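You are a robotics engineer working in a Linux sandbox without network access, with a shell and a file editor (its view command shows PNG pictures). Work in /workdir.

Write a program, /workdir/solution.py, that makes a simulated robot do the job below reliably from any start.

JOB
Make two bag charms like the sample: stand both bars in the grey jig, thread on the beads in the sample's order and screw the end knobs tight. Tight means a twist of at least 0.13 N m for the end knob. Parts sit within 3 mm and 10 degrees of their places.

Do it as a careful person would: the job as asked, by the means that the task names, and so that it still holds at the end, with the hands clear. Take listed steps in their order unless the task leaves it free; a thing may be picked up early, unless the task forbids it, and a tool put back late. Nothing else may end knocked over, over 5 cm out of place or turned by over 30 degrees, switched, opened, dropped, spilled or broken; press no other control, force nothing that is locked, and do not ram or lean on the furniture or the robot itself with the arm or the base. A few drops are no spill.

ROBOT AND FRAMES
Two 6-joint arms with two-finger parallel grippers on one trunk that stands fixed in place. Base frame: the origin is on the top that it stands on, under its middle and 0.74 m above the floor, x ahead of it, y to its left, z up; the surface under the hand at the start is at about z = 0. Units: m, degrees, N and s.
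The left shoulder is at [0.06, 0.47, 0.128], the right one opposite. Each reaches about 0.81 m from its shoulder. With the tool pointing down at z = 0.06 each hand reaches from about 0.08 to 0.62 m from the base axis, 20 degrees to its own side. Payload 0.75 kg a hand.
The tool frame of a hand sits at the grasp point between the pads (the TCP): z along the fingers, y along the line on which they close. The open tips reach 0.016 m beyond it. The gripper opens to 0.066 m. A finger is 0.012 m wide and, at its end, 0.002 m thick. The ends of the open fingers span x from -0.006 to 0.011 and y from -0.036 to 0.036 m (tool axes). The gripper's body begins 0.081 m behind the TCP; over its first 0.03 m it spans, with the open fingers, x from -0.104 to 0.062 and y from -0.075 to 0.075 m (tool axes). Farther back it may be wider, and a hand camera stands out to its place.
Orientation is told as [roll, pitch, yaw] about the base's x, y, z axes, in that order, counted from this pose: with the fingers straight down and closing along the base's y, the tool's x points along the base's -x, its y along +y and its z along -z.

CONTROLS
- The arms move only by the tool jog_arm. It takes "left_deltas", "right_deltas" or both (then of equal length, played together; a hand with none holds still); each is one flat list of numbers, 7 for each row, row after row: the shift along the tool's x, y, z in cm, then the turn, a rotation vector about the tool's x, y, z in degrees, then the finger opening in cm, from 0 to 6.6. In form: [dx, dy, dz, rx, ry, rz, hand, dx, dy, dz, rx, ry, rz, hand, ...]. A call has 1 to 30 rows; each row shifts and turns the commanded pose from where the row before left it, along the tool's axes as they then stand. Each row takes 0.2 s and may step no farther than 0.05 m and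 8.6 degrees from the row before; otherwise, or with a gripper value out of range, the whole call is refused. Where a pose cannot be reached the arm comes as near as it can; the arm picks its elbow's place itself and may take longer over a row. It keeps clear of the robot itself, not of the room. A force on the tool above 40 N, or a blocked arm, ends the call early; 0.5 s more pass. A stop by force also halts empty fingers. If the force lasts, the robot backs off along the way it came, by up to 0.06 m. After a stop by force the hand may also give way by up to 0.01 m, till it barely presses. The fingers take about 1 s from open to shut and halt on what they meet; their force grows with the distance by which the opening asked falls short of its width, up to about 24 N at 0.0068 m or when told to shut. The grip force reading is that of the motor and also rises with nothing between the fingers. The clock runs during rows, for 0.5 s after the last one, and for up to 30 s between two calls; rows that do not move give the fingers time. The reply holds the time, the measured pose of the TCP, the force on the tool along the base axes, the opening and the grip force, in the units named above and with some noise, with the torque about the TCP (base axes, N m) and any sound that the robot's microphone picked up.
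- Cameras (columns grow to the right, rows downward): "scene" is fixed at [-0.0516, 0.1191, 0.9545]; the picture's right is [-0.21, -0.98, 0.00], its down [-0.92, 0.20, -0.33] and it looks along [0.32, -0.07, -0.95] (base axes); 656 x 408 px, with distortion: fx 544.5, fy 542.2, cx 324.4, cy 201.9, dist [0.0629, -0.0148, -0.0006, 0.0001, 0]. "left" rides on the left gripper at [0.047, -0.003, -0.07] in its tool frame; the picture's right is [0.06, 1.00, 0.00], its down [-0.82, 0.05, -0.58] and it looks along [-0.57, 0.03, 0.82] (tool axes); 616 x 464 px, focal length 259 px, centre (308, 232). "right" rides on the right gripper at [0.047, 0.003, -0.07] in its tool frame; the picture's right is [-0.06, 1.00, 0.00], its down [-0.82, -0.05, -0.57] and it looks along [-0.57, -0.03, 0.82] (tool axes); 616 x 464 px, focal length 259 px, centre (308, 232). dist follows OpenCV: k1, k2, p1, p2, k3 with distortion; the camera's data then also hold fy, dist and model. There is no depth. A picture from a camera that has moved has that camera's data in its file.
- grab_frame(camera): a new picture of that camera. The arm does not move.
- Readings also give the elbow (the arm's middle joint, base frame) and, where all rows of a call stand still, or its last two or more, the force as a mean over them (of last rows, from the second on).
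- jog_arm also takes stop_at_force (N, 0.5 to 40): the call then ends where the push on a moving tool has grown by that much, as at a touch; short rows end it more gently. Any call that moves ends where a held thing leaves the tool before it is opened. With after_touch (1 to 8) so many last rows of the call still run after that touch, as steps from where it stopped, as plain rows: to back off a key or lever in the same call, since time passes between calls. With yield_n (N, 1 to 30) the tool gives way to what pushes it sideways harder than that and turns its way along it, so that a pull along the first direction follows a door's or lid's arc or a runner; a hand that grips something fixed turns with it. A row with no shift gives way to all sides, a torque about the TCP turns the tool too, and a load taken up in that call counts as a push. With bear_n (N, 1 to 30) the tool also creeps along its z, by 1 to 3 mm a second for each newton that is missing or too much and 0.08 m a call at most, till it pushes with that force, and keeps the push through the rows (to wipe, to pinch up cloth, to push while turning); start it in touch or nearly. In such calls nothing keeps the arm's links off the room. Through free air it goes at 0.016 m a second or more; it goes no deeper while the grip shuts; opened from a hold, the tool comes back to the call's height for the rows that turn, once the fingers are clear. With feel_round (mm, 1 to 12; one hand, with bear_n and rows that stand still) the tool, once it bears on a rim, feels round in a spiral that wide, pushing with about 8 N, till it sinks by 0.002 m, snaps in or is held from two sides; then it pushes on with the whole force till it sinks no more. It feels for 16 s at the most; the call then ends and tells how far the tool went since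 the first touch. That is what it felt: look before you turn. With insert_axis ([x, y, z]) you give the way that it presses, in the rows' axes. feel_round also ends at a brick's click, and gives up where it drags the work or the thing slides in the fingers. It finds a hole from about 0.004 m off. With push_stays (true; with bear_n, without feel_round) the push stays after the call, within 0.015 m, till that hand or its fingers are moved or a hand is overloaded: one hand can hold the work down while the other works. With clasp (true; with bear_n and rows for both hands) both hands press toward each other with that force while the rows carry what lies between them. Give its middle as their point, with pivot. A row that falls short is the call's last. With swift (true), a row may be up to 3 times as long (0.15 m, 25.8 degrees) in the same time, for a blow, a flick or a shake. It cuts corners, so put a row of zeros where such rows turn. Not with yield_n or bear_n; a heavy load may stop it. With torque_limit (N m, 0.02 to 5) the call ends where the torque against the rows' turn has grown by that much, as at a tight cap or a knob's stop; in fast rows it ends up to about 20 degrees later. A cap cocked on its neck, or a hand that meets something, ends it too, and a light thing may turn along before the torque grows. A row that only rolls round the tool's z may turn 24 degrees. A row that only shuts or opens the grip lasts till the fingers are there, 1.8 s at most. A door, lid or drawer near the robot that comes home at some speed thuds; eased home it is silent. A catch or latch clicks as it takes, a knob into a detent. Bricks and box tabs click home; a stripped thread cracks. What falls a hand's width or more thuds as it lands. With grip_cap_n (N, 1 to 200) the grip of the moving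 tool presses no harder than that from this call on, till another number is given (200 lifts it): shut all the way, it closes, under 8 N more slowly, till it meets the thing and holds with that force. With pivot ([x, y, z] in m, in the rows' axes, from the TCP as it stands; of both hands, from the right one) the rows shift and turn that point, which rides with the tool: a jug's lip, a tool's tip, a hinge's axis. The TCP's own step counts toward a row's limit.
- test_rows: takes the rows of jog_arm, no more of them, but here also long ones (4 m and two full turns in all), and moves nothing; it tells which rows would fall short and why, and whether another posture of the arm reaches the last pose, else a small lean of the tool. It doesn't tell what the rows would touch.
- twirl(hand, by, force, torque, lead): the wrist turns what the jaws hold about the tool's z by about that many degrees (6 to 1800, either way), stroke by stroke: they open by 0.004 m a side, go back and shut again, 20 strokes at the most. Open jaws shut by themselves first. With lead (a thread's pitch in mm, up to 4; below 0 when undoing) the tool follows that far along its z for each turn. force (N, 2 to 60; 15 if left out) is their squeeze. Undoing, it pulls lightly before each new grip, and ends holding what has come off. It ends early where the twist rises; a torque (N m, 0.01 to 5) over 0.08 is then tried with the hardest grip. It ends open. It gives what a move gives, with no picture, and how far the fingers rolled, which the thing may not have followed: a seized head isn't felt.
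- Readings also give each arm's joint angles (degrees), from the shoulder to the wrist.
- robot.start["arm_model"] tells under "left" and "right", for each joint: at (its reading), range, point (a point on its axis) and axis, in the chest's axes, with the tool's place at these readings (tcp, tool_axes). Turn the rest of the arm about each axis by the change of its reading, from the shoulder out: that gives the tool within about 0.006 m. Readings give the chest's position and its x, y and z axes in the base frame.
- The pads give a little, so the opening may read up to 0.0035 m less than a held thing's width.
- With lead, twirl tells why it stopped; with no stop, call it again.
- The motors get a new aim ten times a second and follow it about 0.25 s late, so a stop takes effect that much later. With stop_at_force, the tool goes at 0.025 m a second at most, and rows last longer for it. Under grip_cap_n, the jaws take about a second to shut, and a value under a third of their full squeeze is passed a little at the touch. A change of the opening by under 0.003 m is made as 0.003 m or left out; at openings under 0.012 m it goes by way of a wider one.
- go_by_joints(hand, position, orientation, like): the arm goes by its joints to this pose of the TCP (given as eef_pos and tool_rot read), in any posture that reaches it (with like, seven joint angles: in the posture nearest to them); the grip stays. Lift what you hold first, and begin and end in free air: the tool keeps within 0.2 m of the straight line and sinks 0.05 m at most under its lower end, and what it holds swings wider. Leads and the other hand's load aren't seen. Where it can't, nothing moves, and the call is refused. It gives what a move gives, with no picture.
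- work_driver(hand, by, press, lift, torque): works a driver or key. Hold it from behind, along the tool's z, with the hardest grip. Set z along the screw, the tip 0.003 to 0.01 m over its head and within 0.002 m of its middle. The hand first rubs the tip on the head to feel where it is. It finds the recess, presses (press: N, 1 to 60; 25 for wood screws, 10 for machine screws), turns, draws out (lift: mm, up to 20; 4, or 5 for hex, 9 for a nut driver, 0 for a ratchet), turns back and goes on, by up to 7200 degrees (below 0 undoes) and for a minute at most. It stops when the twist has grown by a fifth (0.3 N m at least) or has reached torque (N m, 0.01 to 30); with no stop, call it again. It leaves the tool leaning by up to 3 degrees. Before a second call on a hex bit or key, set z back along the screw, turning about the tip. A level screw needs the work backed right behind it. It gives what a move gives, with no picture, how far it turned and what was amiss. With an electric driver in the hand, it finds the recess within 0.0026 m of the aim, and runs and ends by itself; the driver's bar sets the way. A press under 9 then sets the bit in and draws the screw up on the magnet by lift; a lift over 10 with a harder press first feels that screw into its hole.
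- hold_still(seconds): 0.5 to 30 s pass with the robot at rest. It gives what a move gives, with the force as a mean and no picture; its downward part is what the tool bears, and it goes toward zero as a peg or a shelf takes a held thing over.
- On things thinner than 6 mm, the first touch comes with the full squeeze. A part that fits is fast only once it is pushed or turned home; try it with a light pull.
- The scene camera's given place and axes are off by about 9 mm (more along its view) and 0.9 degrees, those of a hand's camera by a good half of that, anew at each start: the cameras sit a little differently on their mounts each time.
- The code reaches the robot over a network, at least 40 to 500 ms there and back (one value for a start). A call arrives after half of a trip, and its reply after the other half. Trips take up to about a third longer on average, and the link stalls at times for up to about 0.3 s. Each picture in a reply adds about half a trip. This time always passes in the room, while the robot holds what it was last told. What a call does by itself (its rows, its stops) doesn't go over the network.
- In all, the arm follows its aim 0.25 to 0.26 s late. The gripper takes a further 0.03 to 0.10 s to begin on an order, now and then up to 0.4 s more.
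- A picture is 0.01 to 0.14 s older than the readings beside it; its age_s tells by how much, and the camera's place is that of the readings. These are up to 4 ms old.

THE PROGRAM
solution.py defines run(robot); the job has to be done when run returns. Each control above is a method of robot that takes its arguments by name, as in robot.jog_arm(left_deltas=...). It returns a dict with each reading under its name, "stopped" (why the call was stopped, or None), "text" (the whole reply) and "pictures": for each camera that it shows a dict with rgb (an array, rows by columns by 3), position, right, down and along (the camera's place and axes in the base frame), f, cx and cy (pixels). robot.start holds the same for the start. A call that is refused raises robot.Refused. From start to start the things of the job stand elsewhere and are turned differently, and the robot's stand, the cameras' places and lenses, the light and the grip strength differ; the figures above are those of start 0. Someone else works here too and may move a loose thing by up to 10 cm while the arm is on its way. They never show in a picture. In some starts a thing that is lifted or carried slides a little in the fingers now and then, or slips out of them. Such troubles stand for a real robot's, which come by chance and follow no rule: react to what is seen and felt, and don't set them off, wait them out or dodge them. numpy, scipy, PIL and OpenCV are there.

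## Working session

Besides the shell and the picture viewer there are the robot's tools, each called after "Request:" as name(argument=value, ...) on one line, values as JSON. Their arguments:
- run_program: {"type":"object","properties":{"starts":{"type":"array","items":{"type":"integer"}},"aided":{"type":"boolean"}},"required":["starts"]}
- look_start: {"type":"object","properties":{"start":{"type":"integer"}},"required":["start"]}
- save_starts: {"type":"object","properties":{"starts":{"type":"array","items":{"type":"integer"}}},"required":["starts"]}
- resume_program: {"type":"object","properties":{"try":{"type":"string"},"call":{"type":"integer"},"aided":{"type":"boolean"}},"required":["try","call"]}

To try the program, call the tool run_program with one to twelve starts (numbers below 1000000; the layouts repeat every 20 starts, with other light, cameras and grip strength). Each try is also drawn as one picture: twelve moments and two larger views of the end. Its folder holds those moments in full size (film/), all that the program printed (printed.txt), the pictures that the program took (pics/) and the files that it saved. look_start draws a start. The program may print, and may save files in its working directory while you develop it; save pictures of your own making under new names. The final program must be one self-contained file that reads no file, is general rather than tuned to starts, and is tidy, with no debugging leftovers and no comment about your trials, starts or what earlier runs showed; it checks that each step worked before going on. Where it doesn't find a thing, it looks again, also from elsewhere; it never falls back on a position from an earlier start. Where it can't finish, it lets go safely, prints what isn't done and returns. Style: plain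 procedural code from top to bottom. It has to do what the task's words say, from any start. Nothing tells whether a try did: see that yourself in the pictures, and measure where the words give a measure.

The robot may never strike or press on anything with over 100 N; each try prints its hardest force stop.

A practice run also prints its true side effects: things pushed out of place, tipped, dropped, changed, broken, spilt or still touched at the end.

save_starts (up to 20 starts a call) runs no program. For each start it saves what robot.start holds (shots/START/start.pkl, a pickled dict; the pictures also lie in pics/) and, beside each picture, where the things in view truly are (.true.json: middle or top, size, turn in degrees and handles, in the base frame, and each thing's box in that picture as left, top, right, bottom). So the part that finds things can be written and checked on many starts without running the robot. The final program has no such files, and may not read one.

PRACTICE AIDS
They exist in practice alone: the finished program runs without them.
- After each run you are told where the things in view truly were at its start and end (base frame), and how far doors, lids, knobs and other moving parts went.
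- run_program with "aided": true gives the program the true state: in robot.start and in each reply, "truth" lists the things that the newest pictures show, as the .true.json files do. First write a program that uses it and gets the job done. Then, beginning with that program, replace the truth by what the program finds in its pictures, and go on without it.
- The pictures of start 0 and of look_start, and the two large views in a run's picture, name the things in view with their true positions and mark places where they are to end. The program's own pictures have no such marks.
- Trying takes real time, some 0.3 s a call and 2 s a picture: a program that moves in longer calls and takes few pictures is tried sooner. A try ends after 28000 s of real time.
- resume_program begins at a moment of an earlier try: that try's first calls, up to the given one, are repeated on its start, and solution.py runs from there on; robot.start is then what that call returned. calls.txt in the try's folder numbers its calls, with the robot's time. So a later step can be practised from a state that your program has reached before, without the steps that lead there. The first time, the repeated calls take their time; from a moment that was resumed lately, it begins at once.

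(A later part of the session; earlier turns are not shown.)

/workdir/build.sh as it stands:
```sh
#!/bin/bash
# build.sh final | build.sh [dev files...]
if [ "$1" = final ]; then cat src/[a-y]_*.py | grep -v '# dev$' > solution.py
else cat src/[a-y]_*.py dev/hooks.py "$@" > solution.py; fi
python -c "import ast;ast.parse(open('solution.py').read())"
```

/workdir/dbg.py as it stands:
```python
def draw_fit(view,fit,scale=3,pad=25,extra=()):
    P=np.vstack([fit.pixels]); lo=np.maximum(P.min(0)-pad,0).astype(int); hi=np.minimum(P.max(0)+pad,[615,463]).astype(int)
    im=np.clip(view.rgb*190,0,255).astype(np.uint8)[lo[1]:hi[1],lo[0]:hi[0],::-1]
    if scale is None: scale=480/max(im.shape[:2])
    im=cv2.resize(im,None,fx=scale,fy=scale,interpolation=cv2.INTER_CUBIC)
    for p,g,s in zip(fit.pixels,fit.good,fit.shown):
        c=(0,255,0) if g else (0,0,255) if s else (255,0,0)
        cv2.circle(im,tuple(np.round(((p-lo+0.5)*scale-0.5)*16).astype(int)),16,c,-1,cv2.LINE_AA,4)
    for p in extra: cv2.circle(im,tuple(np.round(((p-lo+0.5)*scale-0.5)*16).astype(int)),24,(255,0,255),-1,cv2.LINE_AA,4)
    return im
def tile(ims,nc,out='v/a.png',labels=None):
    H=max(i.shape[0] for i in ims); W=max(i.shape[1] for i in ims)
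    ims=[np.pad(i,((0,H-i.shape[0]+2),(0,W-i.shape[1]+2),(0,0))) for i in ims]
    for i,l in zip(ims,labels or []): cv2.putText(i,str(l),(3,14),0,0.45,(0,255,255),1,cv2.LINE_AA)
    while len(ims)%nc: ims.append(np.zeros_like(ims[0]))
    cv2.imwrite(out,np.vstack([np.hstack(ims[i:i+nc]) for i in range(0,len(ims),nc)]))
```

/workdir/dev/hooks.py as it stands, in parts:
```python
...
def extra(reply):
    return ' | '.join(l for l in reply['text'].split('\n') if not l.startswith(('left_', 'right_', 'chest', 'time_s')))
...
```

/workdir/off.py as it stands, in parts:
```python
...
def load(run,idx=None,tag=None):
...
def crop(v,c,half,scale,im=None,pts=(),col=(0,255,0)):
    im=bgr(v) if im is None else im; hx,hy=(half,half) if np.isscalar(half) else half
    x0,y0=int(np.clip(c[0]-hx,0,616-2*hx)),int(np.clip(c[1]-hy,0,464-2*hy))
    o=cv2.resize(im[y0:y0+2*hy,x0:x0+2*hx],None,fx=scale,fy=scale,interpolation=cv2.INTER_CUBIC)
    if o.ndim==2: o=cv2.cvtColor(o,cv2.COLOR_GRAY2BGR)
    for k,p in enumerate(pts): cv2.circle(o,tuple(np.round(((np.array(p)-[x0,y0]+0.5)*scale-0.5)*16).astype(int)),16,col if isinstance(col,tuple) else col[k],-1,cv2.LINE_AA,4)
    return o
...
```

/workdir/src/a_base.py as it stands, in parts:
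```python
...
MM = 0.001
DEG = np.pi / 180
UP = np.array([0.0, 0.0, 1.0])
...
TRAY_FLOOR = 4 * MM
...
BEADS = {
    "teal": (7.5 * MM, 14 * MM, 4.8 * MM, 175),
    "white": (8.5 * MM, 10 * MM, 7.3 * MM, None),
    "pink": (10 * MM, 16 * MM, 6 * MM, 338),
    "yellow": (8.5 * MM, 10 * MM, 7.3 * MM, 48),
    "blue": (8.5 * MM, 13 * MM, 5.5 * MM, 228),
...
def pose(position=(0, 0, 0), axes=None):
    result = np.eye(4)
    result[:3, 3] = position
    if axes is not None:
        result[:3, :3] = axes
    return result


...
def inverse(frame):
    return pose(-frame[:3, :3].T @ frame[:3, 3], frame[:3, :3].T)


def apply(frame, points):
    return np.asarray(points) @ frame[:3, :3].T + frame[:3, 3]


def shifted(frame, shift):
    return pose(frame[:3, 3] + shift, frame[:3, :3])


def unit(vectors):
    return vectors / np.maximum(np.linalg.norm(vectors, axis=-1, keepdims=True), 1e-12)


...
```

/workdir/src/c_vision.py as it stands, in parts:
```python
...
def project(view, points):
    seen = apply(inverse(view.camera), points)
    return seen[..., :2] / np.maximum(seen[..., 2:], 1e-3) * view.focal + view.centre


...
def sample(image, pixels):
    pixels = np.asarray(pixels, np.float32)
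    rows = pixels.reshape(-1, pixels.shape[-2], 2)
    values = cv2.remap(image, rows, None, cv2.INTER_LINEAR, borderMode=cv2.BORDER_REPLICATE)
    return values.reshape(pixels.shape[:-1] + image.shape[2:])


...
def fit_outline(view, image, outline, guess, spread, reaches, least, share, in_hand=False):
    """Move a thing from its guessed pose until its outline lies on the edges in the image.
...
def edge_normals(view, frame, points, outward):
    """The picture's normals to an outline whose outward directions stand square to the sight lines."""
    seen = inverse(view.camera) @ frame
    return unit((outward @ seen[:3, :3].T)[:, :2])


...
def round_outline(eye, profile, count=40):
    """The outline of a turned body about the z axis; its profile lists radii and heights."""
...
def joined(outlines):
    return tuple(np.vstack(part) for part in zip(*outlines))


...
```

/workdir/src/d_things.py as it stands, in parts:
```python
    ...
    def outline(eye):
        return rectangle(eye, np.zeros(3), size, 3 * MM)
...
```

View /workdir/v/a.png

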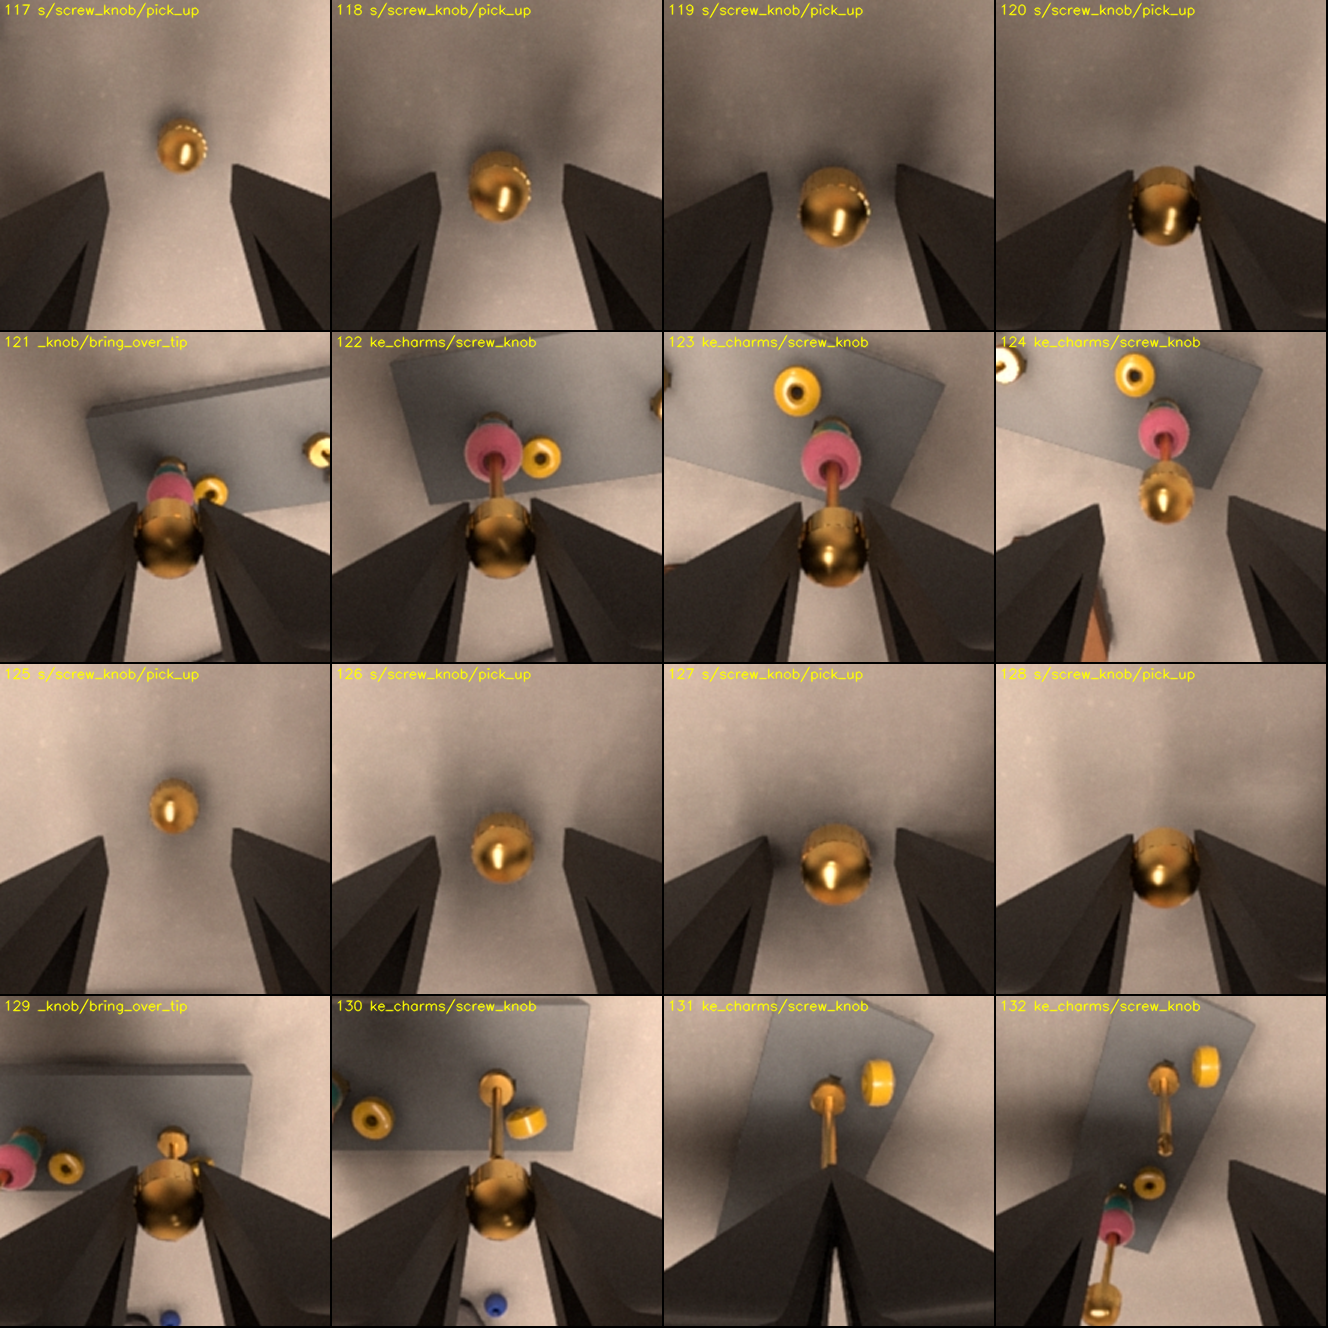

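```bash
cd /workdir && cat > dev/e3.py <<'E'

def run(robot):
    def show(tag, r, pic=False):
        s = ''
        if pic:
            T = robot.grab_frame(camera='right').get('truth') or []
            s = ' '.join('%s %s y%s t%s' % (t['name'].split()[-1], [round(c * 1000) for c in t['centre']], t['yaw'], t['tilt']) for t in T if ('knob' in t['name'] and t['centre'][2] > 0.05) or 'jig' in t['name'])
        print('%s t%.0f' % (tag, r['time_s']), np.array(r['right_eef_pos']) * 1000, 'roll', r['right_joint angles'][6], 'F', r['right_force'], 'Tz', r['right_torque'][2], 'w', r['right_grip_width'], r['right_grip_force'], r['stopped'] or '', extra(r)[:150], s)
        return r
    def rows(deg, n, w, **kw): return robot.jog_arm(right_deltas=[0, 0, 0, 0, 0, deg, w] * n, **kw)
    r = show('0', robot.hold_still(seconds=0.5), True)
    r = show('bear', rows(0, 5, 0, bear_n=3), True)
    for k in range(9):
        while r['right_joint angles'][6] < 95:
            r = show('turn', rows(10, 5, 0, torque_limit=0.2), True)
            if r['stopped']: break
        if r['stopped']: break
        r = rows(0, 1, 2.4)
        r = rows(-20, 10, 2.4)
        r = show('shut', rows(0, 1, 0))
        r = show('bear', rows(0, 3, 0, bear_n=3))
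    for k in range(12):
        r = show('more', rows(2, 2, 0), k % 3 == 2)
    r = rows(0, 1, 2.4); show('open', r, True)
E
./build.sh dev/e3.py
```

```text
(no output)
```

Request:
resume_program(try="013_start0", call=368, aided=true)

```text
start 0: the program ran to its end; ended at 608 s after 126 calls; force stops 0; side effects: none; picture: runs/014_start0/film.png
truly, at the start (base frame, m): beading jig middle [0.217, -0.044, 0.012], turned 161.0 degrees; charm bar middle [0.18, -0.156, 0.055], turned -86.0 degrees; teal bead middle [0.38, 0.209, 0.011], turned 89.0 degrees; white bead middle [0.379, 0.123, 0.009], turned 89.0 degrees; pink bead middle [0.288, 0.21, 0.012], turned 89.0 degrees; yellow bead middle [0.287, 0.124, 0.009], turned 89.0 degrees; blue bead middle [0.288, 0.167, 0.011], turned 89.0 degrees; charm bar middle [0.184, -0.206, 0.055], turned -86.0 degrees; teal bead middle [0.335, 0.253, 0.011], turned 89.0 degrees; white bead middle [0.334, 0.167, 0.009], turned 89.0 degrees; pink bead middle [0.333, 0.124, 0.012], turned 89.0 degrees; yellow bead middle [0.289, 0.253, 0.009], turned 89.0 degrees; blue bead middle [0.38, 0.166, 0.011], turned 89.0 degrees; end knob middle [0.334, -0.214, 0.008], turned 105.0 degrees; end knob middle [0.401, -0.242, 0.008], turned 149.0 degrees; red bead middle [0.334, 0.21, 0.012], turned 89.0 degrees
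truly, at the end (base frame, m): beading jig middle [0.217, -0.044, 0.012], turned 161.0 degrees; charm bar middle [0.25, -0.055, 0.057], turned 158.0 degrees; teal bead middle [0.25, -0.055, 0.04], turned 95.0 degrees; white bead middle [0.146, 0.128, 0.005], turned 113.0 degrees; pink bead middle [0.135, 0.083, 0.01], turned 107.0 degrees; yellow bead middle [0.238, -0.038, 0.029], turned 59.0 degrees; blue bead middle [0.452, 0.046, 0.008], turned 13.0 degrees; charm bar middle [0.184, -0.033, 0.057], turned 161.0 degrees; teal bead middle [-0.008, -0.226, 0.008], turned -112.0 degrees; white bead middle [0.095, -0.153, 0.008], turned 150.0 degrees; pink bead middle [0.25, -0.055, 0.055], turned -83.0 degrees; yellow bead middle [0.177, -0.017, 0.032], turned 6.0 degrees; blue bead middle [0.235, 0.11, 0.007], turned -159.0 degrees; end knob middle [0.25, -0.055, 0.105], turned -174.0 degrees; end knob middle [0.401, -0.242, 0.008], turned 149.0 degrees; bar holder middle [0.179, -0.183, 0.011], turned -86.0 degrees
9.7 F [-2.5, -7.0, 0.6] Tz -0.02 w 0.0161 24.1  right joints allow a turn about the tool's z of: [270.0, -70.0] 
bear t590 [250.8 -54.8  75.6] roll -99.7 F [-2.7, -4.6, 8.4] Tz -0.02 w 0.0161 24.1  right joints allow a turn about the tool's z of: [270.0, -70.0] 
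more t591 [251.4 -53.7  75.7] roll -96.0 F [-2.4, -6.4, 8.2] Tz 0.06 w 0.0159 23.9  right joints allow a turn about the tool's z of: [270.0, -80.0] 
more t592 [251.5 -53.7  75.7] roll -92.0 F [1.0, 1.4, 11.0] Tz 0.03 w 0.0159 23.9  right joints allow a turn about the tool's z of: [260.0, -80.0] 
more t593 [251.7 -53.4  75.7] roll -88.3 F [0.8, 4.2, 12.7] Tz 0.0 w 0.0159 24.1  right joints allow a turn about the tool's z of: [260.0, -80.0] jig [217, -44, 12] y161.0 t0 knob [251, -53, 105] y-173.0 t2
more t595 [251.7 -53.5  75.7] roll -84.0 F [1.5, 2.4, 12.1] Tz 0.0 w 0.0159 23.9  right joints allow a turn about the tool's z of: [250.0, -90.0] 
more t596 [251.8 -53.3  75.7] roll -79.8 F [1.7, 4.0, 13.1] Tz 0.06 w 0.0159 24.3  right joints allow a turn about the tool's z of: [250.0, -90.0] 
more t597 [251.8 -53.3  75.7] roll -76.1 F [-1.3, -1.9, 8.8] Tz 0.0 w 0.0159 24.4  right joints allow a turn about the tool's z of: [250.0, -100.0] jig [217, -44, 12] y161.0 t0 knob [251, -54, 105] y-173.0 t1
more t599 [251.8 -53.4  75.7] roll -71.9 F [0.5, -1.4, 8.7] Tz 0.0 w 0.0159 23.9  right joints allow a turn about the tool's z of: [240.0, -100.0] 
more t600 [251.8 -53.4  75.7] roll -68.0 F [-3.8, -7.0, 7.3] Tz 0.01 w 0.0159 24.1  right joints allow a turn about the tool's z of: [240.0, -100.0] 
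more t601 [251.9 -53.3  75.7] roll -63.9 F [-2.5, -6.7, 7.7] Tz -0.03 w 0.0159 24.3  right joints allow a turn about the tool's z of: [230.0, -110.0] jig [217, -44, 12] y161.0 t0 knob [251, -54, 105] y-174.0 t1
more t603 [251.9 -53.2  75.8] roll -59.9 F [-1.9, -7.9, 6.7] Tz 0.02 w 0.0159 24.2  right joints allow a turn about the tool's z of: [230.0, -110.0] 
more t604 [251.9 -53.3  75.8] roll -55.9 F [-2.3, -6.5, 6.2] Tz 0.02 w 0.0159 23.8  right joints allow a turn about the tool's z of: [230.0, -120.0] 
more t605 [251.9 -53.   75.9] roll -51.9 F [-2.2, -6.4, 7.3] Tz 0.01 w 0.0159 23.8  right joints allow a turn about the tool's z of: [220.0, -120.0] jig [217, -44, 12] y161.0 t0 knob [250, -55, 105] y-174.0 t1
open t607 [251.8 -53.2  76.1] roll -51.9 F [-2.6, -6.1, -1.7] Tz 0.02 w 0.0239 0.0  right joints allow a turn about the tool's z of: [220.0, -120.0] jig [217, -44, 12] y161.0 t0 knob [250, -55, 105] y-174.0 t0
```

```bash
cd /workdir && sed 's/right joints allow a turn about the tool.s z of: \[[^]]*\]//' runs/014_start0/printed.txt | cut -c1-200 | head -62
```

```text
0 t451 [250.8 -54.9 119.4] roll 0.9 F [1.1, 1.4, 5.0] Tz -0.02 w 0.014 24.1   jig [217, -44, 12] y161.0 t0 knob [247, -56, 111] y68.0 t0
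bear t453 [252.  -53.9 116.7] roll 0.4 F [2.3, 4.2, 11.3] Tz -0.03 w 0.014 23.7   jig [217, -44, 12] y161.0 t0 knob [249, -55, 108] y68.0 t1
turn t455 [253.8 -54.2 116.5] roll 49.7 F [0.5, -0.7, 8.3] Tz 0.08 w 0.014 24.1   jig [217, -44, 12] y161.0 t0 knob [249, -54, 108] y18.0 t1
turn t457 [253.1 -54.2 116.2] roll 99.9 F [4.6, 8.1, 13.0] Tz 0.0 w 0.014 24.2   jig [217, -44, 12] y161.0 t0 knob [249, -52, 108] y-32.0 t2
shut t463 [249.9 -54.7 111.3] roll -99.5 F [-4.7, -6.8, 0.7] Tz 0.03 w 0.0135 24.2   
bear t465 [250.3 -53.8 111.2] roll -99.5 F [1.4, 1.8, 10.6] Tz 0.0 w 0.0135 24.1   
turn t466 [251.1 -52.3 111. ] roll -49.9 F [3.0, 5.3, 9.0] Tz -0.02 w 0.0135 23.7   jig [217, -44, 12] y161.0 t0 knob [250, -54, 108] y-81.0 t1
turn t468 [252.9 -53.4 110.6] roll -0.3 F [2.7, 3.7, 8.8] Tz 0.01 w 0.0135 24.1   jig [217, -44, 12] y161.0 t0 knob [249, -55, 108] y-131.0 t0
turn t470 [254.  -54.1 110.7] roll 49.8 F [3.9, 6.2, 9.6] Tz 0.03 w 0.0135 23.7   jig [217, -44, 12] y161.0 t0 knob [249, -54, 107] y179.0 t1
turn t473 [253.7 -54.3 110.5] roll 100.1 F [4.2, 7.5, 10.3] Tz 0.0 w 0.0135 24.1   jig [217, -44, 12] y161.0 t0 knob [249, -52, 107] y129.0 t2
shut t479 [250.4 -54.4 106.1] roll -99.5 F [-2.8, -7.0, -1.2] Tz 0.02 w 0.012 23.8   
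bear t480 [250.7 -53.8 105.9] roll -99.5 F [0.1, 0.2, 7.6] Tz 0.01 w 0.012 24.0   
turn t482 [252.3 -53.  105.5] roll -50.1 F [2.1, 3.1, 6.7] Tz -0.02 w 0.012 24.3   jig [217, -44, 12] y161.0 t0 knob [251, -55, 107] y81.0 t1
turn t484 [252.3 -53.1 105.2] roll -0.1 F [2.3, 4.6, 6.1] Tz 0.02 w 0.0117 24.0   jig [217, -44, 12] y161.0 t0 knob [249, -55, 107] y32.0 t1
turn t486 [252.6 -53.4 105. ] roll 49.8 F [1.4, 1.9, 5.1] Tz -0.02 w 0.0117 23.8   jig [217, -44, 12] y161.0 t0 knob [248, -53, 107] y-17.0 t2
turn t488 [253.5 -54.  104.9] roll 100.2 F [1.9, 0.5, 6.7] Tz 0.0 w 0.0117 23.6   jig [217, -44, 12] y161.0 t0 knob [249, -52, 107] y-67.0 t2
shut t494 [249.9 -54.6 102. ] roll -99.5 F [-2.7, -6.3, -0.2] Tz 0.0 w 0.0109 24.6   
bear t496 [250.1 -53.8 101.8] roll -99.5 F [0.4, 1.8, 7.6] Tz 0.04 w 0.0109 23.8   
turn t497 [250.9 -52.9 101.4] roll -50.0 F [2.2, 5.6, 9.9] Tz 0.01 w 0.0109 23.9   jig [217, -44, 12] y161.0 t0 knob [250, -55, 107] y-117.0 t0
turn t500 [251.3 -52.6 101.1] roll 0.1 F [3.3, 6.1, 8.1] Tz -0.03 w 0.0109 23.1   jig [217, -44, 12] y161.0 t0 knob [248, -55, 107] y-167.0 t1
turn t502 [251.9 -52.8 101. ] roll 50.0 F [3.7, 7.2, 8.7] Tz -0.03 w 0.0109 23.9   jig [217, -44, 12] y161.0 t0 knob [247, -53, 107] y143.0 t2
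turn t504 [251.9 -53.  100.8] roll 100.0 F [3.6, 6.0, 9.1] Tz -0.02 w 0.0109 23.7   jig [217, -44, 12] y161.0 t0 knob [247, -51, 107] y92.0 t3
shut t510 [249.6 -54.9  96.2] roll -99.7 F [-3.7, -8.2, 0.2] Tz -0.03 w 0.0096 23.6   
bear t512 [250.  -53.8  95.9] roll -99.7 F [1.4, 3.0, 8.0] Tz -0.01 w 0.0096 23.9   
turn t513 [251.1 -52.5  95.6] roll -49.9 F [2.1, 3.4, 7.1] Tz -0.03 w 0.0094 23.9   jig [217, -44, 12] y161.0 t0 knob [250, -55, 107] y43.0 t0
turn t515 [251.9 -53.1  95.2] roll 0.0 F [4.1, 7.1, 9.6] Tz 0.01 w 0.0094 24.0   jig [217, -44, 12] y161.0 t0 knob [248, -55, 106] y-7.0 t1
turn t517 [252.  -53.4  95. ] roll 50.0 F [3.5, 5.9, 7.2] Tz -0.01 w 0.0094 24.1   jig [217, -44, 12] y161.0 t0 knob [247, -54, 106] y-57.0 t2
turn t519 [252.  -53.6  94.9] roll 100.0 F [-0.1, -1.7, 4.7] Tz -0.01 w 0.0094 24.3   jig [217, -44, 12] y161.0 t0 knob [247, -51, 106] y-107.0 t3
shut t526 [250.2 -55.   90.1] roll -99.6 F [-2.2, -5.4, 0.2] Tz 0.04 w 0.0078 24.0   
bear t527 [250.6 -53.9  89.8] roll -99.6 F [0.2, 1.3, 5.5] Tz 0.0 w 0.0075 24.0   
turn t529 [251.3 -52.4  89. ] roll -50.0 F [2.4, 4.2, 6.1] Tz 0.0 w 0.0073 24.2   jig [217, -44, 12] y161.0 t0 knob [250, -54, 106] y-155.0 t1
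turn t531 [251.7 -52.8  88.7] roll 0.0 F [0.9, 1.9, 4.9] Tz 0.05 w 0.0073 24.0   jig [217, -44, 12] y161.0 t0 knob [249, -54, 106] y156.0 t1
turn t533 [251.5 -53.7  88.5] roll 49.9 F [0.7, 2.7, 4.4] Tz 0.02 w 0.0073 24.0   jig [217, -44, 12] y161.0 t0 knob [247, -54, 106] y106.0 t2
turn t535 [251.5 -53.7  88.2] roll 99.9 F [-1.9, -3.6, 2.5] Tz 0.05 w 0.007 24.0   jig [217, -44, 12] y161.0 t0 knob [247, -52, 106] y56.0 t3
shut t541 [250.6 -55.   85.5] roll -99.5 F [2.4, 4.2, 2.9] Tz 0.0 w 0.0055 24.3   
bear t542 [251.1 -53.2  85.2] roll -99.5 F [4.1, 7.6, 10.3] Tz 0.03 w 0.0052 24.4   
turn t544 [251.8 -53.6  84.9] roll -50.1 F [0.0, -2.2, 4.6] Tz -0.01 w 0.0052 24.3   jig [217, -44, 12] y161.0 t0 knob [250, -54, 106] y9.0 t1
turn t546 [252.1 -53.7  84.7] roll 0.0 F [2.1, 7.4, 9.4] Tz 0.0 w 0.0052 23.8   jig [217, -44, 12] y161.0 t0 knob [249, -54, 106] y-41.0 t1
turn t548 [252.7 -54.2  84.5] roll 50.1 F [-0.3, -2.2, 5.4] Tz 0.04 w 0.0049 24.0   jig [217, -44, 12] y161.0 t0 knob [249, -54, 106] y-91.0 t1
turn t550 [252.9 -54.5  84.3] roll 100.0 F [0.9, -0.4, 5.6] Tz 0.02 w 0.0049 23.8   jig [217, -44, 12] y161.0 t0 knob [249, -53, 105] y-141.0 t1
shut t556 [250.5 -54.6  80.2] roll -99.4 F [1.0, 1.8, 4.5] Tz 0.03 w 0.0026 24.4   
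bear t558 [250.5 -54.6  80.2] roll -99.4 F [2.0, 6.1, 11.8] Tz -0.01 w 0.0026 24.2   
turn t560 [251.2 -54.   80. ] roll -50.1 F [-0.6, -0.4, 6.1] Tz 0.07 w 0.0026 24.1   jig [217, -44, 12] y161.0 t0 knob [249, -54, 105] y171.0 t1
turn t562 [252.6 -54.1  80. ] roll -0.2 F [1.1, 1.8, 5.9] Tz 0.02 w 0.0026 23.7   jig [217, -44, 12] y161.0 t0 knob [250, -55, 105] y122.0 t1
turn t564 [253.4 -55.1  79.9] roll 49.7 F [-1.5, -5.4, 3.9] Tz 0.07 w 0.0026 24.2   jig [217, -44, 12] y161.0 t0 knob [250, -55, 105] y73.0 t0
turn t566 [253.9 -56.4  79.9] roll 99.6 F [-0.5, -2.7, 6.7] Tz 0.1 w 0.0026 24.4   jig [217, -44, 12] y161.0 t0 knob [251, -55, 105] y23.0 t1
shut t573 [250.5 -54.8  79.9] roll -99.6 F [-1.6, -4.8, 4.8] Tz -0.01 w 0.0026 23.7   
bear t574 [250.5 -54.8  79.9] roll -99.6 F [0.1, 0.7, 9.2] Tz -0.03 w 0.0026 24.2   
turn t576 [251.8 -54.5  79.8] roll -50.5 F [-1.7, -6.9, 6.6] Tz 0.11 w 0.0026 24.3   jig [217, -44, 12] y161.0 t0 knob [250, -55, 105] y-25.0 t0
turn t578 [252.7 -54.5  79.9] roll -0.5 F [-1.6, -7.6, 5.1] Tz 0.08 w 0.0029 24.0   jig [217, -44, 12] y161.0 t0 knob [250, -55, 105] y-75.0 t0
turn t580 [253.7 -55.   79.8] roll 49.1 F [0.5, -0.9, 7.2] Tz 0.12 w 0.0029 24.1   jig [217, -44, 12] y161.0 t0 knob [251, -55, 105] y-124.0 t1
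turn t582 [254.4 -56.7  79.6] roll 98.7 F [1.4, -1.6, 11.4] Tz 0.22 w 0.0029 23.9   jig [217, -44, 12] y161.0 t0 knob [251, -56, 105] y-174.0 t1
shut t589 [250.6 -55.2  75.7] roll -99.7 F [-2.5, -7.0, 0.6] Tz -0.02 w 0.0161 24.1   
bear t590 [250.8 -54.8  75.6] roll -99.7 F [-2.7, -4.6, 8.4] Tz -0.02 w 0.0161 24.1   
more t591 [251.4 -53.7  75.7] roll -96.0 F [-2.4, -6.4, 8.2] Tz 0.06 w 0.0159 23.9   
more t592 [251.5 -53.7  75.7] roll -92.0 F [1.0, 1.4, 11.0] Tz 0.03 w 0.0159 23.9   
more t593 [251.7 -53.4  75.7] roll -88.3 F [0.8, 4.2, 12.7] Tz 0.0 w 0.0159 24.1   jig [217, -44, 12] y161.0 t0 knob [251, -53, 105] y-173.0 t2
more t595 [251.7 -53.5  75.7] roll -84.0 F [1.5, 2.4, 12.1] Tz 0.0 w 0.0159 23.9   
more t596 [251.8 -53.3  75.7] roll -79.8 F [1.7, 4.0, 13.1] Tz 0.06 w 0.0159 24.3   
more t597 [251.8 -53.3  75.7] roll -76.1 F [-1.3, -1.9, 8.8] Tz 0.0 w 0.0159 24.4   jig [217, -44, 12] y161.0 t0 knob [251, -54, 105] y-173.0 t1
more t599 [251.8 -53.4  75.7] roll -71.9 F [0.5, -1.4, 8.7] Tz 0.0 w 0.0159 23.9   
more t600 [251.8 -53.4  75.7] roll -68.0 F [-3.8, -7.0, 7.3] Tz 0.01 w 0.0159 24.1   
```

```bash
cd /workdir && cat > t23.py <<'E'
from off import *
idx=[37,39,45,47,53,55,61,63,69,71,117,119]
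V=load('013_start0',idx); ims=[]
for k in idx:
    v=V[k]; 
    T=[t for t in v.truth if ('bead' in t['name'] or 'knob' in t['name']) and t['name'] not in('beading jig','bead tray')]
    tip=apply(v.tool,[0,0,0.011]); t=min(T,key=lambda t:np.linalg.norm(np.array(t['centre'][:2])+[-0.005,0.004]-tip[:2]))
    c=project(v,np.array(t['centre'])+([-0.005,0.004,0] if k<100 else [-0.001,0.002,0]))
    im=np.clip(v.rgb**0.6*255,0,255).astype(np.uint8)[:,:,::-1].copy()
    ims.append(crop(v,c,42,4,im))
tile(ims,4,labels=idx)
E
python t23.py
```

```text
(no output)
```

View /workdir/v/a.png

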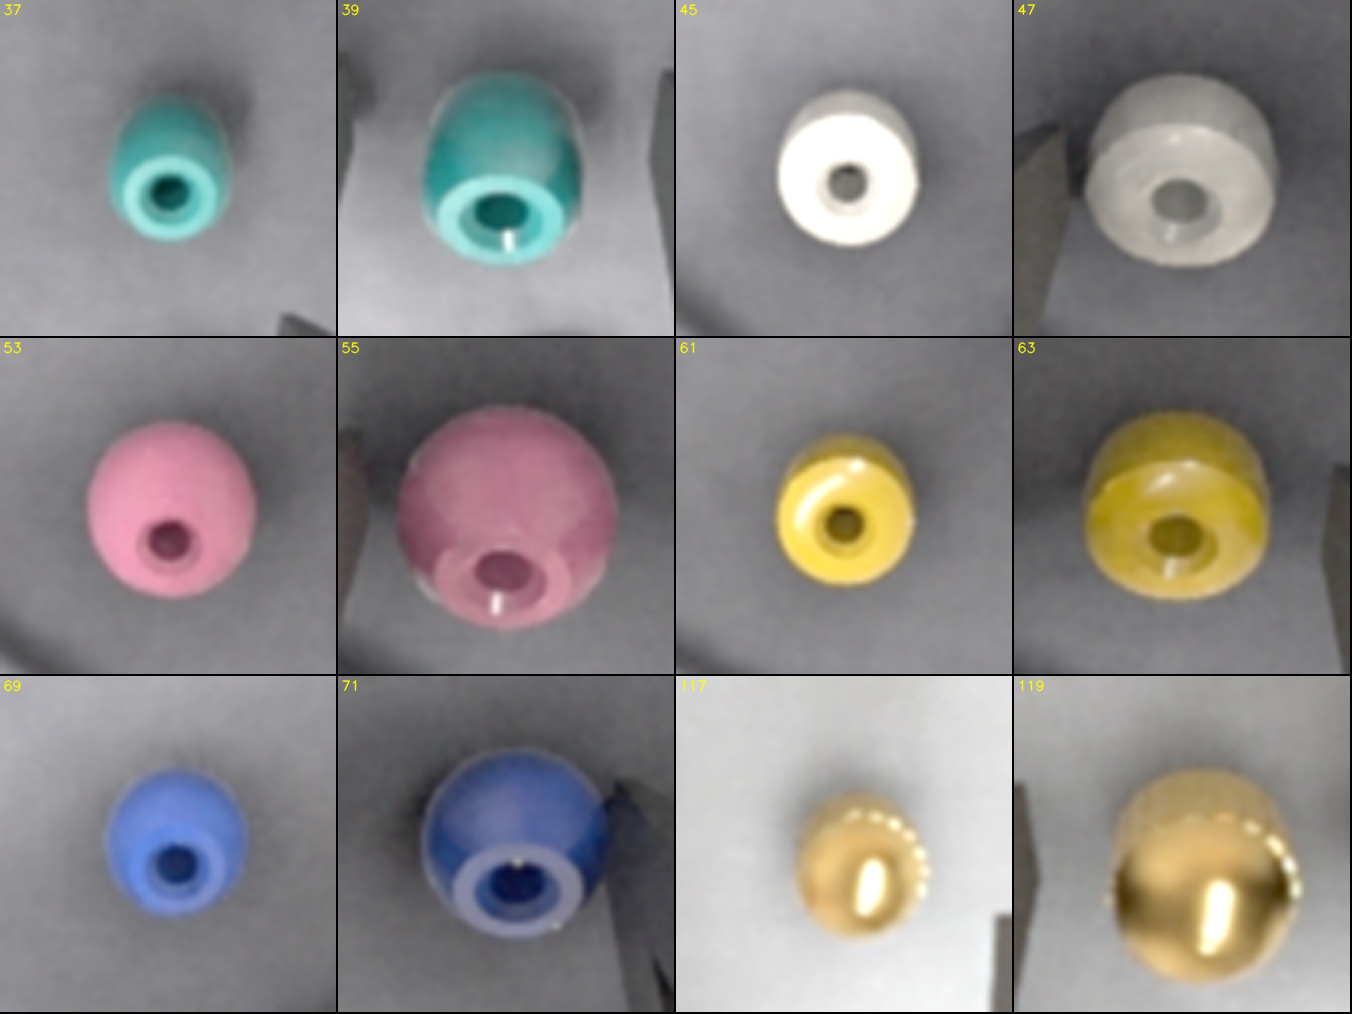

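```bash
cd /workdir && cat > t24.py <<'E'
from off import *
from scipy.optimize import minimize
def circle(eye, radius, height, count=16):
    angles = np.arange(count) * 2 * np.pi / count
    spokes = np.c_[np.cos(angles), np.sin(angles), np.zeros(count)]
    points = spokes * radius + UP * height
    outward = unit(np.cross(np.cross(UP, spokes), points - eye))
    return points, outward * np.sign(np.sum(outward * spokes, axis=1, keepdims=True))
def prof(kind,P):
    r,h=BEADS[kind][:2] if kind!='knob' else (7.5*MM,16*MM)
    if kind in('white','yellow'):
        return np.array([[P[0]*MM,-h/2],[r,P[1]*MM-h/2],[r,h/2-P[1]*MM],[P[0]*MM,h/2]])
    if kind=='knob':
        a=np.linspace(0,np.pi/2,9); return np.vstack([[P[0]*MM,-h/2],np.c_[P[0]*MM*np.cos(a),h/2-P[1]*MM+P[1]*MM*np.sin(a)]])
    s=np.linspace(-1,1,15); return np.c_[r-(r-P[0]*MM)*np.abs(s)**P[1],s*h/2]
def outl(kind,P):
    pr=prof(kind,P)
    if kind=='knob': return lambda eye: round_outline(eye,pr)
    return lambda eye: joined([round_outline(eye,pr),circle(eye,P[2]*MM,pr[:,1].max()-P[3]*MM)])
def best_match(view,image,outline,frame,shifts):
    points, outward = outline(apply(inverse(frame), view.camera[:3, 3]))
    normals = edge_normals(view, frame, points, outward)
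    pixels = project(view, apply(frame, points) + shifts[:, None])
    a,b=sample(image, pixels + 1.2*normals) , sample(image, pixels - 1.2*normals)
    ch=np.linalg.norm(a-b,axis=2)
    sc=(ch/(ch+0.06)).mean(axis=1); return shifted(frame,shifts[sc.argmax()]),sc.max()
V=load('013_start0',tag='pick_up')
G=np.stack(np.meshgrid(*[np.arange(-14,14.1,0.6)*MM]*2,[0.]),-1).reshape(-1,3)
obs={}
for k,v in V.items():
    if v.grip<0.024: continue
    T=[t for t in v.truth if ('bead' in t['name'] or 'knob' in t['name']) and t['name'] not in('beading jig','bead tray')]
    tip=apply(v.tool,[0,0,0.011]); off=np.array([-0.005,0.004,0] if k<117 else [-0.001,0.002,0])
    t=min(T,key=lambda t:np.linalg.norm((np.array(t['centre'])+off)[:2]-tip[:2]))
    kind=t['name'].split()[0].replace('end','knob')
    c=np.array(t['centre'])+off; c[2]=8*MM if kind=='knob' else TRAY_FLOOR+BEADS[kind][1]/2
    obs.setdefault(kind,[]).append([v,pose(c),np.array(t['centre'])])
P0={'teal':[5.5,2,2.5,1.3],'pink':[6,2,2.5,1.3],'blue':[5.5,2,2.5,1.3],'white':[7,1.5,2.5,1.3],'yellow':[7,1.5,2.5,1.3],'knob':[7.5,6]}
ims=[]
for kind,O in obs.items():
    P=np.array(P0[kind],float)
    for o in O: o[1],s=best_match(o[0],o[0].rgb,outl(kind,P),o[1],G)
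    spread=np.r_[4*MM,4*MM,5*MM,[0.01*DEG]*3]
    for it in range(4):
        F=[fit_outline(o[0],o[0].rgb,outl(kind,P),o[1],spread,(2.5,2,1.5),0.015,0.7,True) for o in O]
        def res(x):
            out=[]
            for i,(o,f) in enumerate(zip(O,F)):
                fr=shifted(f.pose,x[len(P)+3*i:len(P)+3*i+3]*MM); v=o[0]
                p,w=outl(kind,x[:len(P)])(apply(inverse(fr),v.camera[:3,3])); n=edge_normals(v,fr,p,w)
                out.append(np.sum((f.edges-project(v,apply(fr,p)))*n,axis=1))
            return np.concatenate(out)
        x=least_squares(res,np.r_[P,np.zeros(3*len(O))],loss='cauchy',f_scale=0.3,diff_step=None,x_scale=1).x; P=x[:len(P)]
    print(kind,P,'med res',np.median(np.abs(res(x))).round(2))
    for o,f in zip(O,F): print('   v',o[0].index,'score %.2f'%f.score,'est-true',(f.pose[:3,3]-o[2])/MM,'z',(f.pose[2,3]-o[1][2,3])/MM)
    for o,f in list(zip(O,F))[0:3:2]: ims.append(draw_fit(o[0],f,None,10)[:330,:330] if 0 else cv2.resize(draw_fit(o[0],f,None,10),(300,300)))
tile(ims,4)
E
python t24.py
```

```text
teal [5.61 0.1  2.49 1.34] med res 0.23
   v 37 score 0.80 est-true [-5.14  5.    0.4 ] z 0.4030555965093396
   v 38 score 0.82 est-true [-5.29  4.21 -0.63] z -0.6329539427844637
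   v 39 score 0.84 est-true [-5.71  3.27 -1.14] z -1.1393139409515192
   v 77 score 0.73 est-true [-6.55  4.46  0.23] z 0.22556304564251387
   v 78 score 0.75 est-true [-6.17  4.27 -0.3 ] z -0.2995707510075468
   v 79 score 0.80 est-true [-6.66  4.54  0.07] z 0.07468680161902379
white [7.   1.42 2.6  1.19] med res 0.07
   v 45 score 0.98 est-true [-3.02  1.97 -6.28] z -6.281555544872377
   v 46 score 0.98 est-true [-3.17  2.16 -4.02] z -4.016948241136738
   v 47 score 1.00 est-true [-3.5   1.88 -2.92] z -2.9160493700760926
   v 85 score 0.89 est-true [-4.05  2.21 -6.95] z -6.9473015130177735
   v 86 score 0.96 est-true [-3.41  1.96 -4.9 ] z -4.89895231652884
   v 87 score 1.00 est-true [-3.2   2.4  -3.84] z -3.8363847459225595
pink [6.06 2.33 2.53 1.01] med res 0.09
   v 53 score 1.00 est-true [-3.86  2.16 -3.37] z -3.3724206280646967
   v 54 score 1.00 est-true [-4.25  2.56 -1.77] z -1.771552858847258
   v 55 score 0.96 est-true [-4.13  2.33 -1.2 ] z -1.202865601775979
   v 93 score 0.96 est-true [-5.08  2.68 -4.49] z -4.493917437292125
   v 94 score 0.96 est-true [-5.06  2.69 -2.65] z -2.6492887375756444
   v 95 score 0.93 est-true [-5.06  2.9  -2.25] z -2.250263198046807
yellow [7.05 1.4  2.58 1.15] med res 0.08
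   v 61 score 0.95 est-true [-3.5   0.88 -6.63] z -6.631602939060125
   v 62 score 1.00 est-true [-3.72  0.98 -4.04] z -4.039908979224001
   v 63 score 1.00 est-true [-3.88  1.07 -3.38] z -3.3836119128296755
   v 101 score 0.86 est-true [-3.72  1.51 -7.2 ] z -7.204258983283952
   v 102 score 0.93 est-true [-3.97  1.89 -5.23] z -5.227416740898433
   v 103 score 0.96 est-true [-3.95  1.49 -4.4 ] z -4.401889650967395
blue [5.47 1.55 2.55 1.36] med res 0.25
   v 69 score 0.91 est-true [-4.58  4.23 -1.51] z -1.0122225491369183
   v 70 score 0.75 est-true [-4.87  4.51 -0.45] z 0.046539661767711765
   v 71 score 0.71 est-true [-5.07  4.46 -0.19] z 0.3102681159109447
   v 109 score 0.98 est-true [-5.23  2.94 -2.79] z -2.2917836966525726
   v 110 score 0.91 est-true [-4.89  2.73 -2.97] z -2.4679332253827457
   v 111 score 0.80 est-true [-5.2   3.43 -1.83] z -1.3257761478944041
knob [8.03 7.77] med res 0.22
   v 117 score 0.60 est-true [-2.59  6.29 -2.9 ] z -2.89588316982883
   v 118 score 0.78 est-true [-3.47  7.79 -3.53] z -3.5309312388299827
   v 119 score 0.90 est-true [-3.13  7.23 -2.05] z -2.0505107789467596
   v 125 score 0.75 est-true [-1.69  0.96 -4.37] z -4.371127073952735
   v 126 score 0.80 est-true [-1.73  0.59 -1.92] z -1.924420925554963
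   v 127 score 0.88 est-true [-1.56  0.58 -1.82] z -1.8228476383879535/workdir/t24.py:15: RuntimeWarning: divide by zero encountered in power
  s=np.linspace(-1,1,15); return np.c_[r-(r-P[0]*MM)*np.abs(s)**P[1],s*h/2]
```

```bash
cd /workdir && cat > t25.py <<'E'
exec(open('t24.py').read().split("P0={")[0])
P0={'teal':[5.5,2,2.5,1.3,7.5,14],'pink':[6,2,2.5,1.3,10,16],'blue':[5.5,2,2.5,1.3,8.5,13],'white':[7,1.5,2.5,1.3,8.5,10],'yellow':[7,1.5,2.5,1.3,8.5,10],'knob':[7.5,6,0,0,7.5,16]}
def prof(kind,P):
    r,h=P[4]*MM,(BEADS[kind][1] if kind!='knob' else 16*MM)
    if kind in('white','yellow'):
        return np.array([[P[0]*MM,-h/2],[r,P[1]*MM-h/2],[r,h/2-P[1]*MM],[P[0]*MM,h/2]])
    if kind=='knob':
        a=np.linspace(0,np.pi/2,9); return np.vstack([[r,-h/2],np.c_[r*np.cos(a),h/2-P[1]*MM+P[1]*MM*np.sin(a)]])
    s=np.linspace(-1,1,15); return np.c_[np.sqrt(r*r-(r*r-(P[0]*MM)**2)*s*s),s*h/2]
ims=[]
for kind,O in obs.items():
    P=np.array(P0[kind][:5],float)
    for o in O: o[1],s=best_match(o[0],o[0].rgb,outl(kind,P),o[1],G)
    spread=np.r_[4*MM,4*MM,0.1*MM,[0.01*DEG]*3]
    for it in range(4):
        F=[fit_outline(o[0],o[0].rgb,outl(kind,P),o[1],spread,(2.5,2,1.5),0.015,0.6,True) for o in O]
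        def res(x):
            out=[]
            for i,(o,f) in enumerate(zip(O,F)):
                fr=shifted(f.pose,x[len(P)+3*i:len(P)+3*i+3]*MM); v=o[0]
                p,w=outl(kind,x[:len(P)])(apply(inverse(fr),v.camera[:3,3])); n=edge_normals(v,fr,p,w)
                out.append(np.sum((f.edges-project(v,apply(fr,p)))*n,axis=1)); out.append([x[len(P)+3*i+2]*3])
            return np.concatenate(out+[(x[:5]-P0[kind][:5])*0.1])
        x=least_squares(res,np.r_[P,np.zeros(3*len(O))],loss='cauchy',f_scale=0.4,diff_step=None,x_scale=1).x; P=x[:len(P)]
    print(kind,P,'med res',np.median(np.abs(res(x))).round(2))
    for o,f in zip(O,F): 
        g=fit_outline(o[0],o[0].rgb,outl(kind,P),f.pose,np.r_[[5*MM]*3,[0.01*DEG]*3],(2,1.5),0.015,0.6,True)
        print('   v',o[0].index,'score %.2f'%f.score,'est-true',(f.pose[:2,3]-o[2][:2])/MM,'free z %.1f'%((g.pose[2,3]-o[1][2,3])/MM),np.degrees(o[0].joints).round())
    for o,f in list(zip(O,F))[0:3:2]: ims.append(cv2.resize(draw_fit(o[0],f,None,10),(300,300)))
tile(ims,4)
E
python t25.py
```

```text
teal [5.51 2.   2.48 1.41 7.11] med res 0.25
   v 37 score 0.80 est-true [-5.21  4.64] free z 0.6 [ 35.  14. 104.  10.  59. -73.]
   v 38 score 0.82 est-true [-5.22  4.61] free z -0.3 [ 36.  18. 105.  10.  54. -73.]
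   v 39 score 0.82 est-true [-5.52  4.32] free z -0.3 [ 36.  19. 106.  10.  52. -74.]
   v 77 score 0.59 est-true [-6.5   4.36] free z -0.7 [ 39.   6. 114.  -0.  59. -18.]
   v 78 score 0.54 est-true [-6.17  4.32] free z -0.4 [ 39.  10. 116.  -1.  54. -18.]
   v 79 score 0.68 est-true [-6.61  4.45] free z -0.3 [ 39.  12. 117.  -2.  52. -18.]
white [6.56 1.56 2.48 1.36 8.08] med res 0.08
   v 45 score 0.98 est-true [-4.96  4.35] free z -0.3 [48. 21. 93. -1. 56. -3.]
   v 46 score 1.00 est-true [-4.99  4.24] free z 0.3 [48. 24. 95. -1. 51. -3.]
   v 47 score 1.00 est-true [-5.01  3.79] free z 0.6 [48. 25. 96. -1. 49. -3.]
   v 85 score 0.91 est-true [-5.67  3.67] free z -0.6 [48. 17. 99. -1. 65. -4.]
   v 86 score 0.96 est-true [-5.33  3.41] free z -0.1 [ 49.  19. 103.  -1.  59.  -3.]
   v 87 score 1.00 est-true [-4.89  3.73] free z 0.2 [ 49.  21. 103.  -2.  56.  -3.]
pink [5.63 2.   2.46 1.15 9.74] med res 0.11
   v 53 score 1.00 est-true [-4.97  3.64] free z -0.1 [ 52.  16. 102.  -1.  52.  -3.]
   v 54 score 0.96 est-true [-5.07  3.64] free z 0.5 [ 53.  19. 103.  -1.  48.  -3.]
   v 55 score 0.95 est-true [-4.79  3.27] free z 0.5 [ 53.  20. 104.  -1.  46.  -3.]
   v 93 score 0.96 est-true [-6.22  3.75] free z -0.8 [ 49.   6. 115.  -0.  59.  -4.]
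   v 94 score 0.96 est-true [-6.03  3.51] free z 0.1 [ 50.   9. 117.  -1.  54.  -3.]
   v 95 score 0.93 est-true [-6.03  3.76] free z 0.0 [ 50.  11. 118.  -1.  51.  -3.]
yellow [6.48 1.57 2.45 1.35 8.05] med res 0.07
   v 61 score 0.95 est-true [-5.39  3.61] free z -0.2 [ 57.  11. 107.  -1.  52.  -4.]
   v 62 score 1.00 est-true [-5.35  3.39] free z 0.6 [ 57.  15. 110.  -2.  46.  -3.]
   v 63 score 1.00 est-true [-5.5   3.44] free z 0.5 [ 57.  16. 111.  -1.  43.  -4.]
   v 101 score 0.84 est-true [-5.89  3.21] free z -0.6 [ 44.   0. 123.  -0.  57.  -4.]
   v 102 score 0.93 est-true [-5.82  3.36] free z 0.0 [ 44.   4. 124.  -1.  52.  -3.]
   v 103 score 0.96 est-true [-5.78  2.96] free z 0.0 [ 44.   6. 125.  -2.  49.  -3.]
blue [2.33 2.   2.51 1.28 8.28] med res 0.27
   v 69 score 0.89 est-true [-5.11  4.43] free z -0.2 [ 45.  16. 101.  -4.  54.  15.]
   v 70 score 0.75 est-true [-4.97  4.76] free z 0.1 [ 45.  19. 103.  -5.  49.  15.]
   v 71 score 0.61 est-true [-5.07  4.59] free z 0.8 [ 46.  20. 104.  -5.  47.  16.]
   v 109 score 0.98 est-true [-5.82  3.53] free z -0.7 [ 54.  12. 107.  -1.  61.  -4.]
   v 110 score 0.84 est-true [-5.74  3.6 ] free z -1.0 [ 54.  14. 110.  -1.  56.  -3.]
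   v 111 score 0.82 est-true [-5.75  3.96] free z -0.4 [ 54.  16. 110.  -1.  54.  -3.]
knob [7.5  8.   0.   0.   7.75] med res 0.25
   v 117 score 0.70 est-true [-2.47  5.17] free z -0.6 [ 43.  12. 108.  -2.  60. -59.]
   v 118 score 0.80 est-true [-3.11  5.94] free z -1.1 [ 44.  15. 111.  -1.  55. -60.]
   v 119 score 0.88 est-true [-2.9   5.92] free z 0.2 [ 44.  16. 112.  -1.  52. -59.]
   v 125 score 0.75 est-true [-1.79  2.67] free z -0.9 [ 34.  17. 100.  -0.  63. 119.]
   v 126 score 0.72 est-true [-1.67  1.72] free z 0.1 [ 34.  20. 102.  -1.  58. 120.]
   v 127 score 0.78 est-true [-1.57  1.73] free z 0.4 [ 34.  21. 103.  -2.  56. 120.]
```

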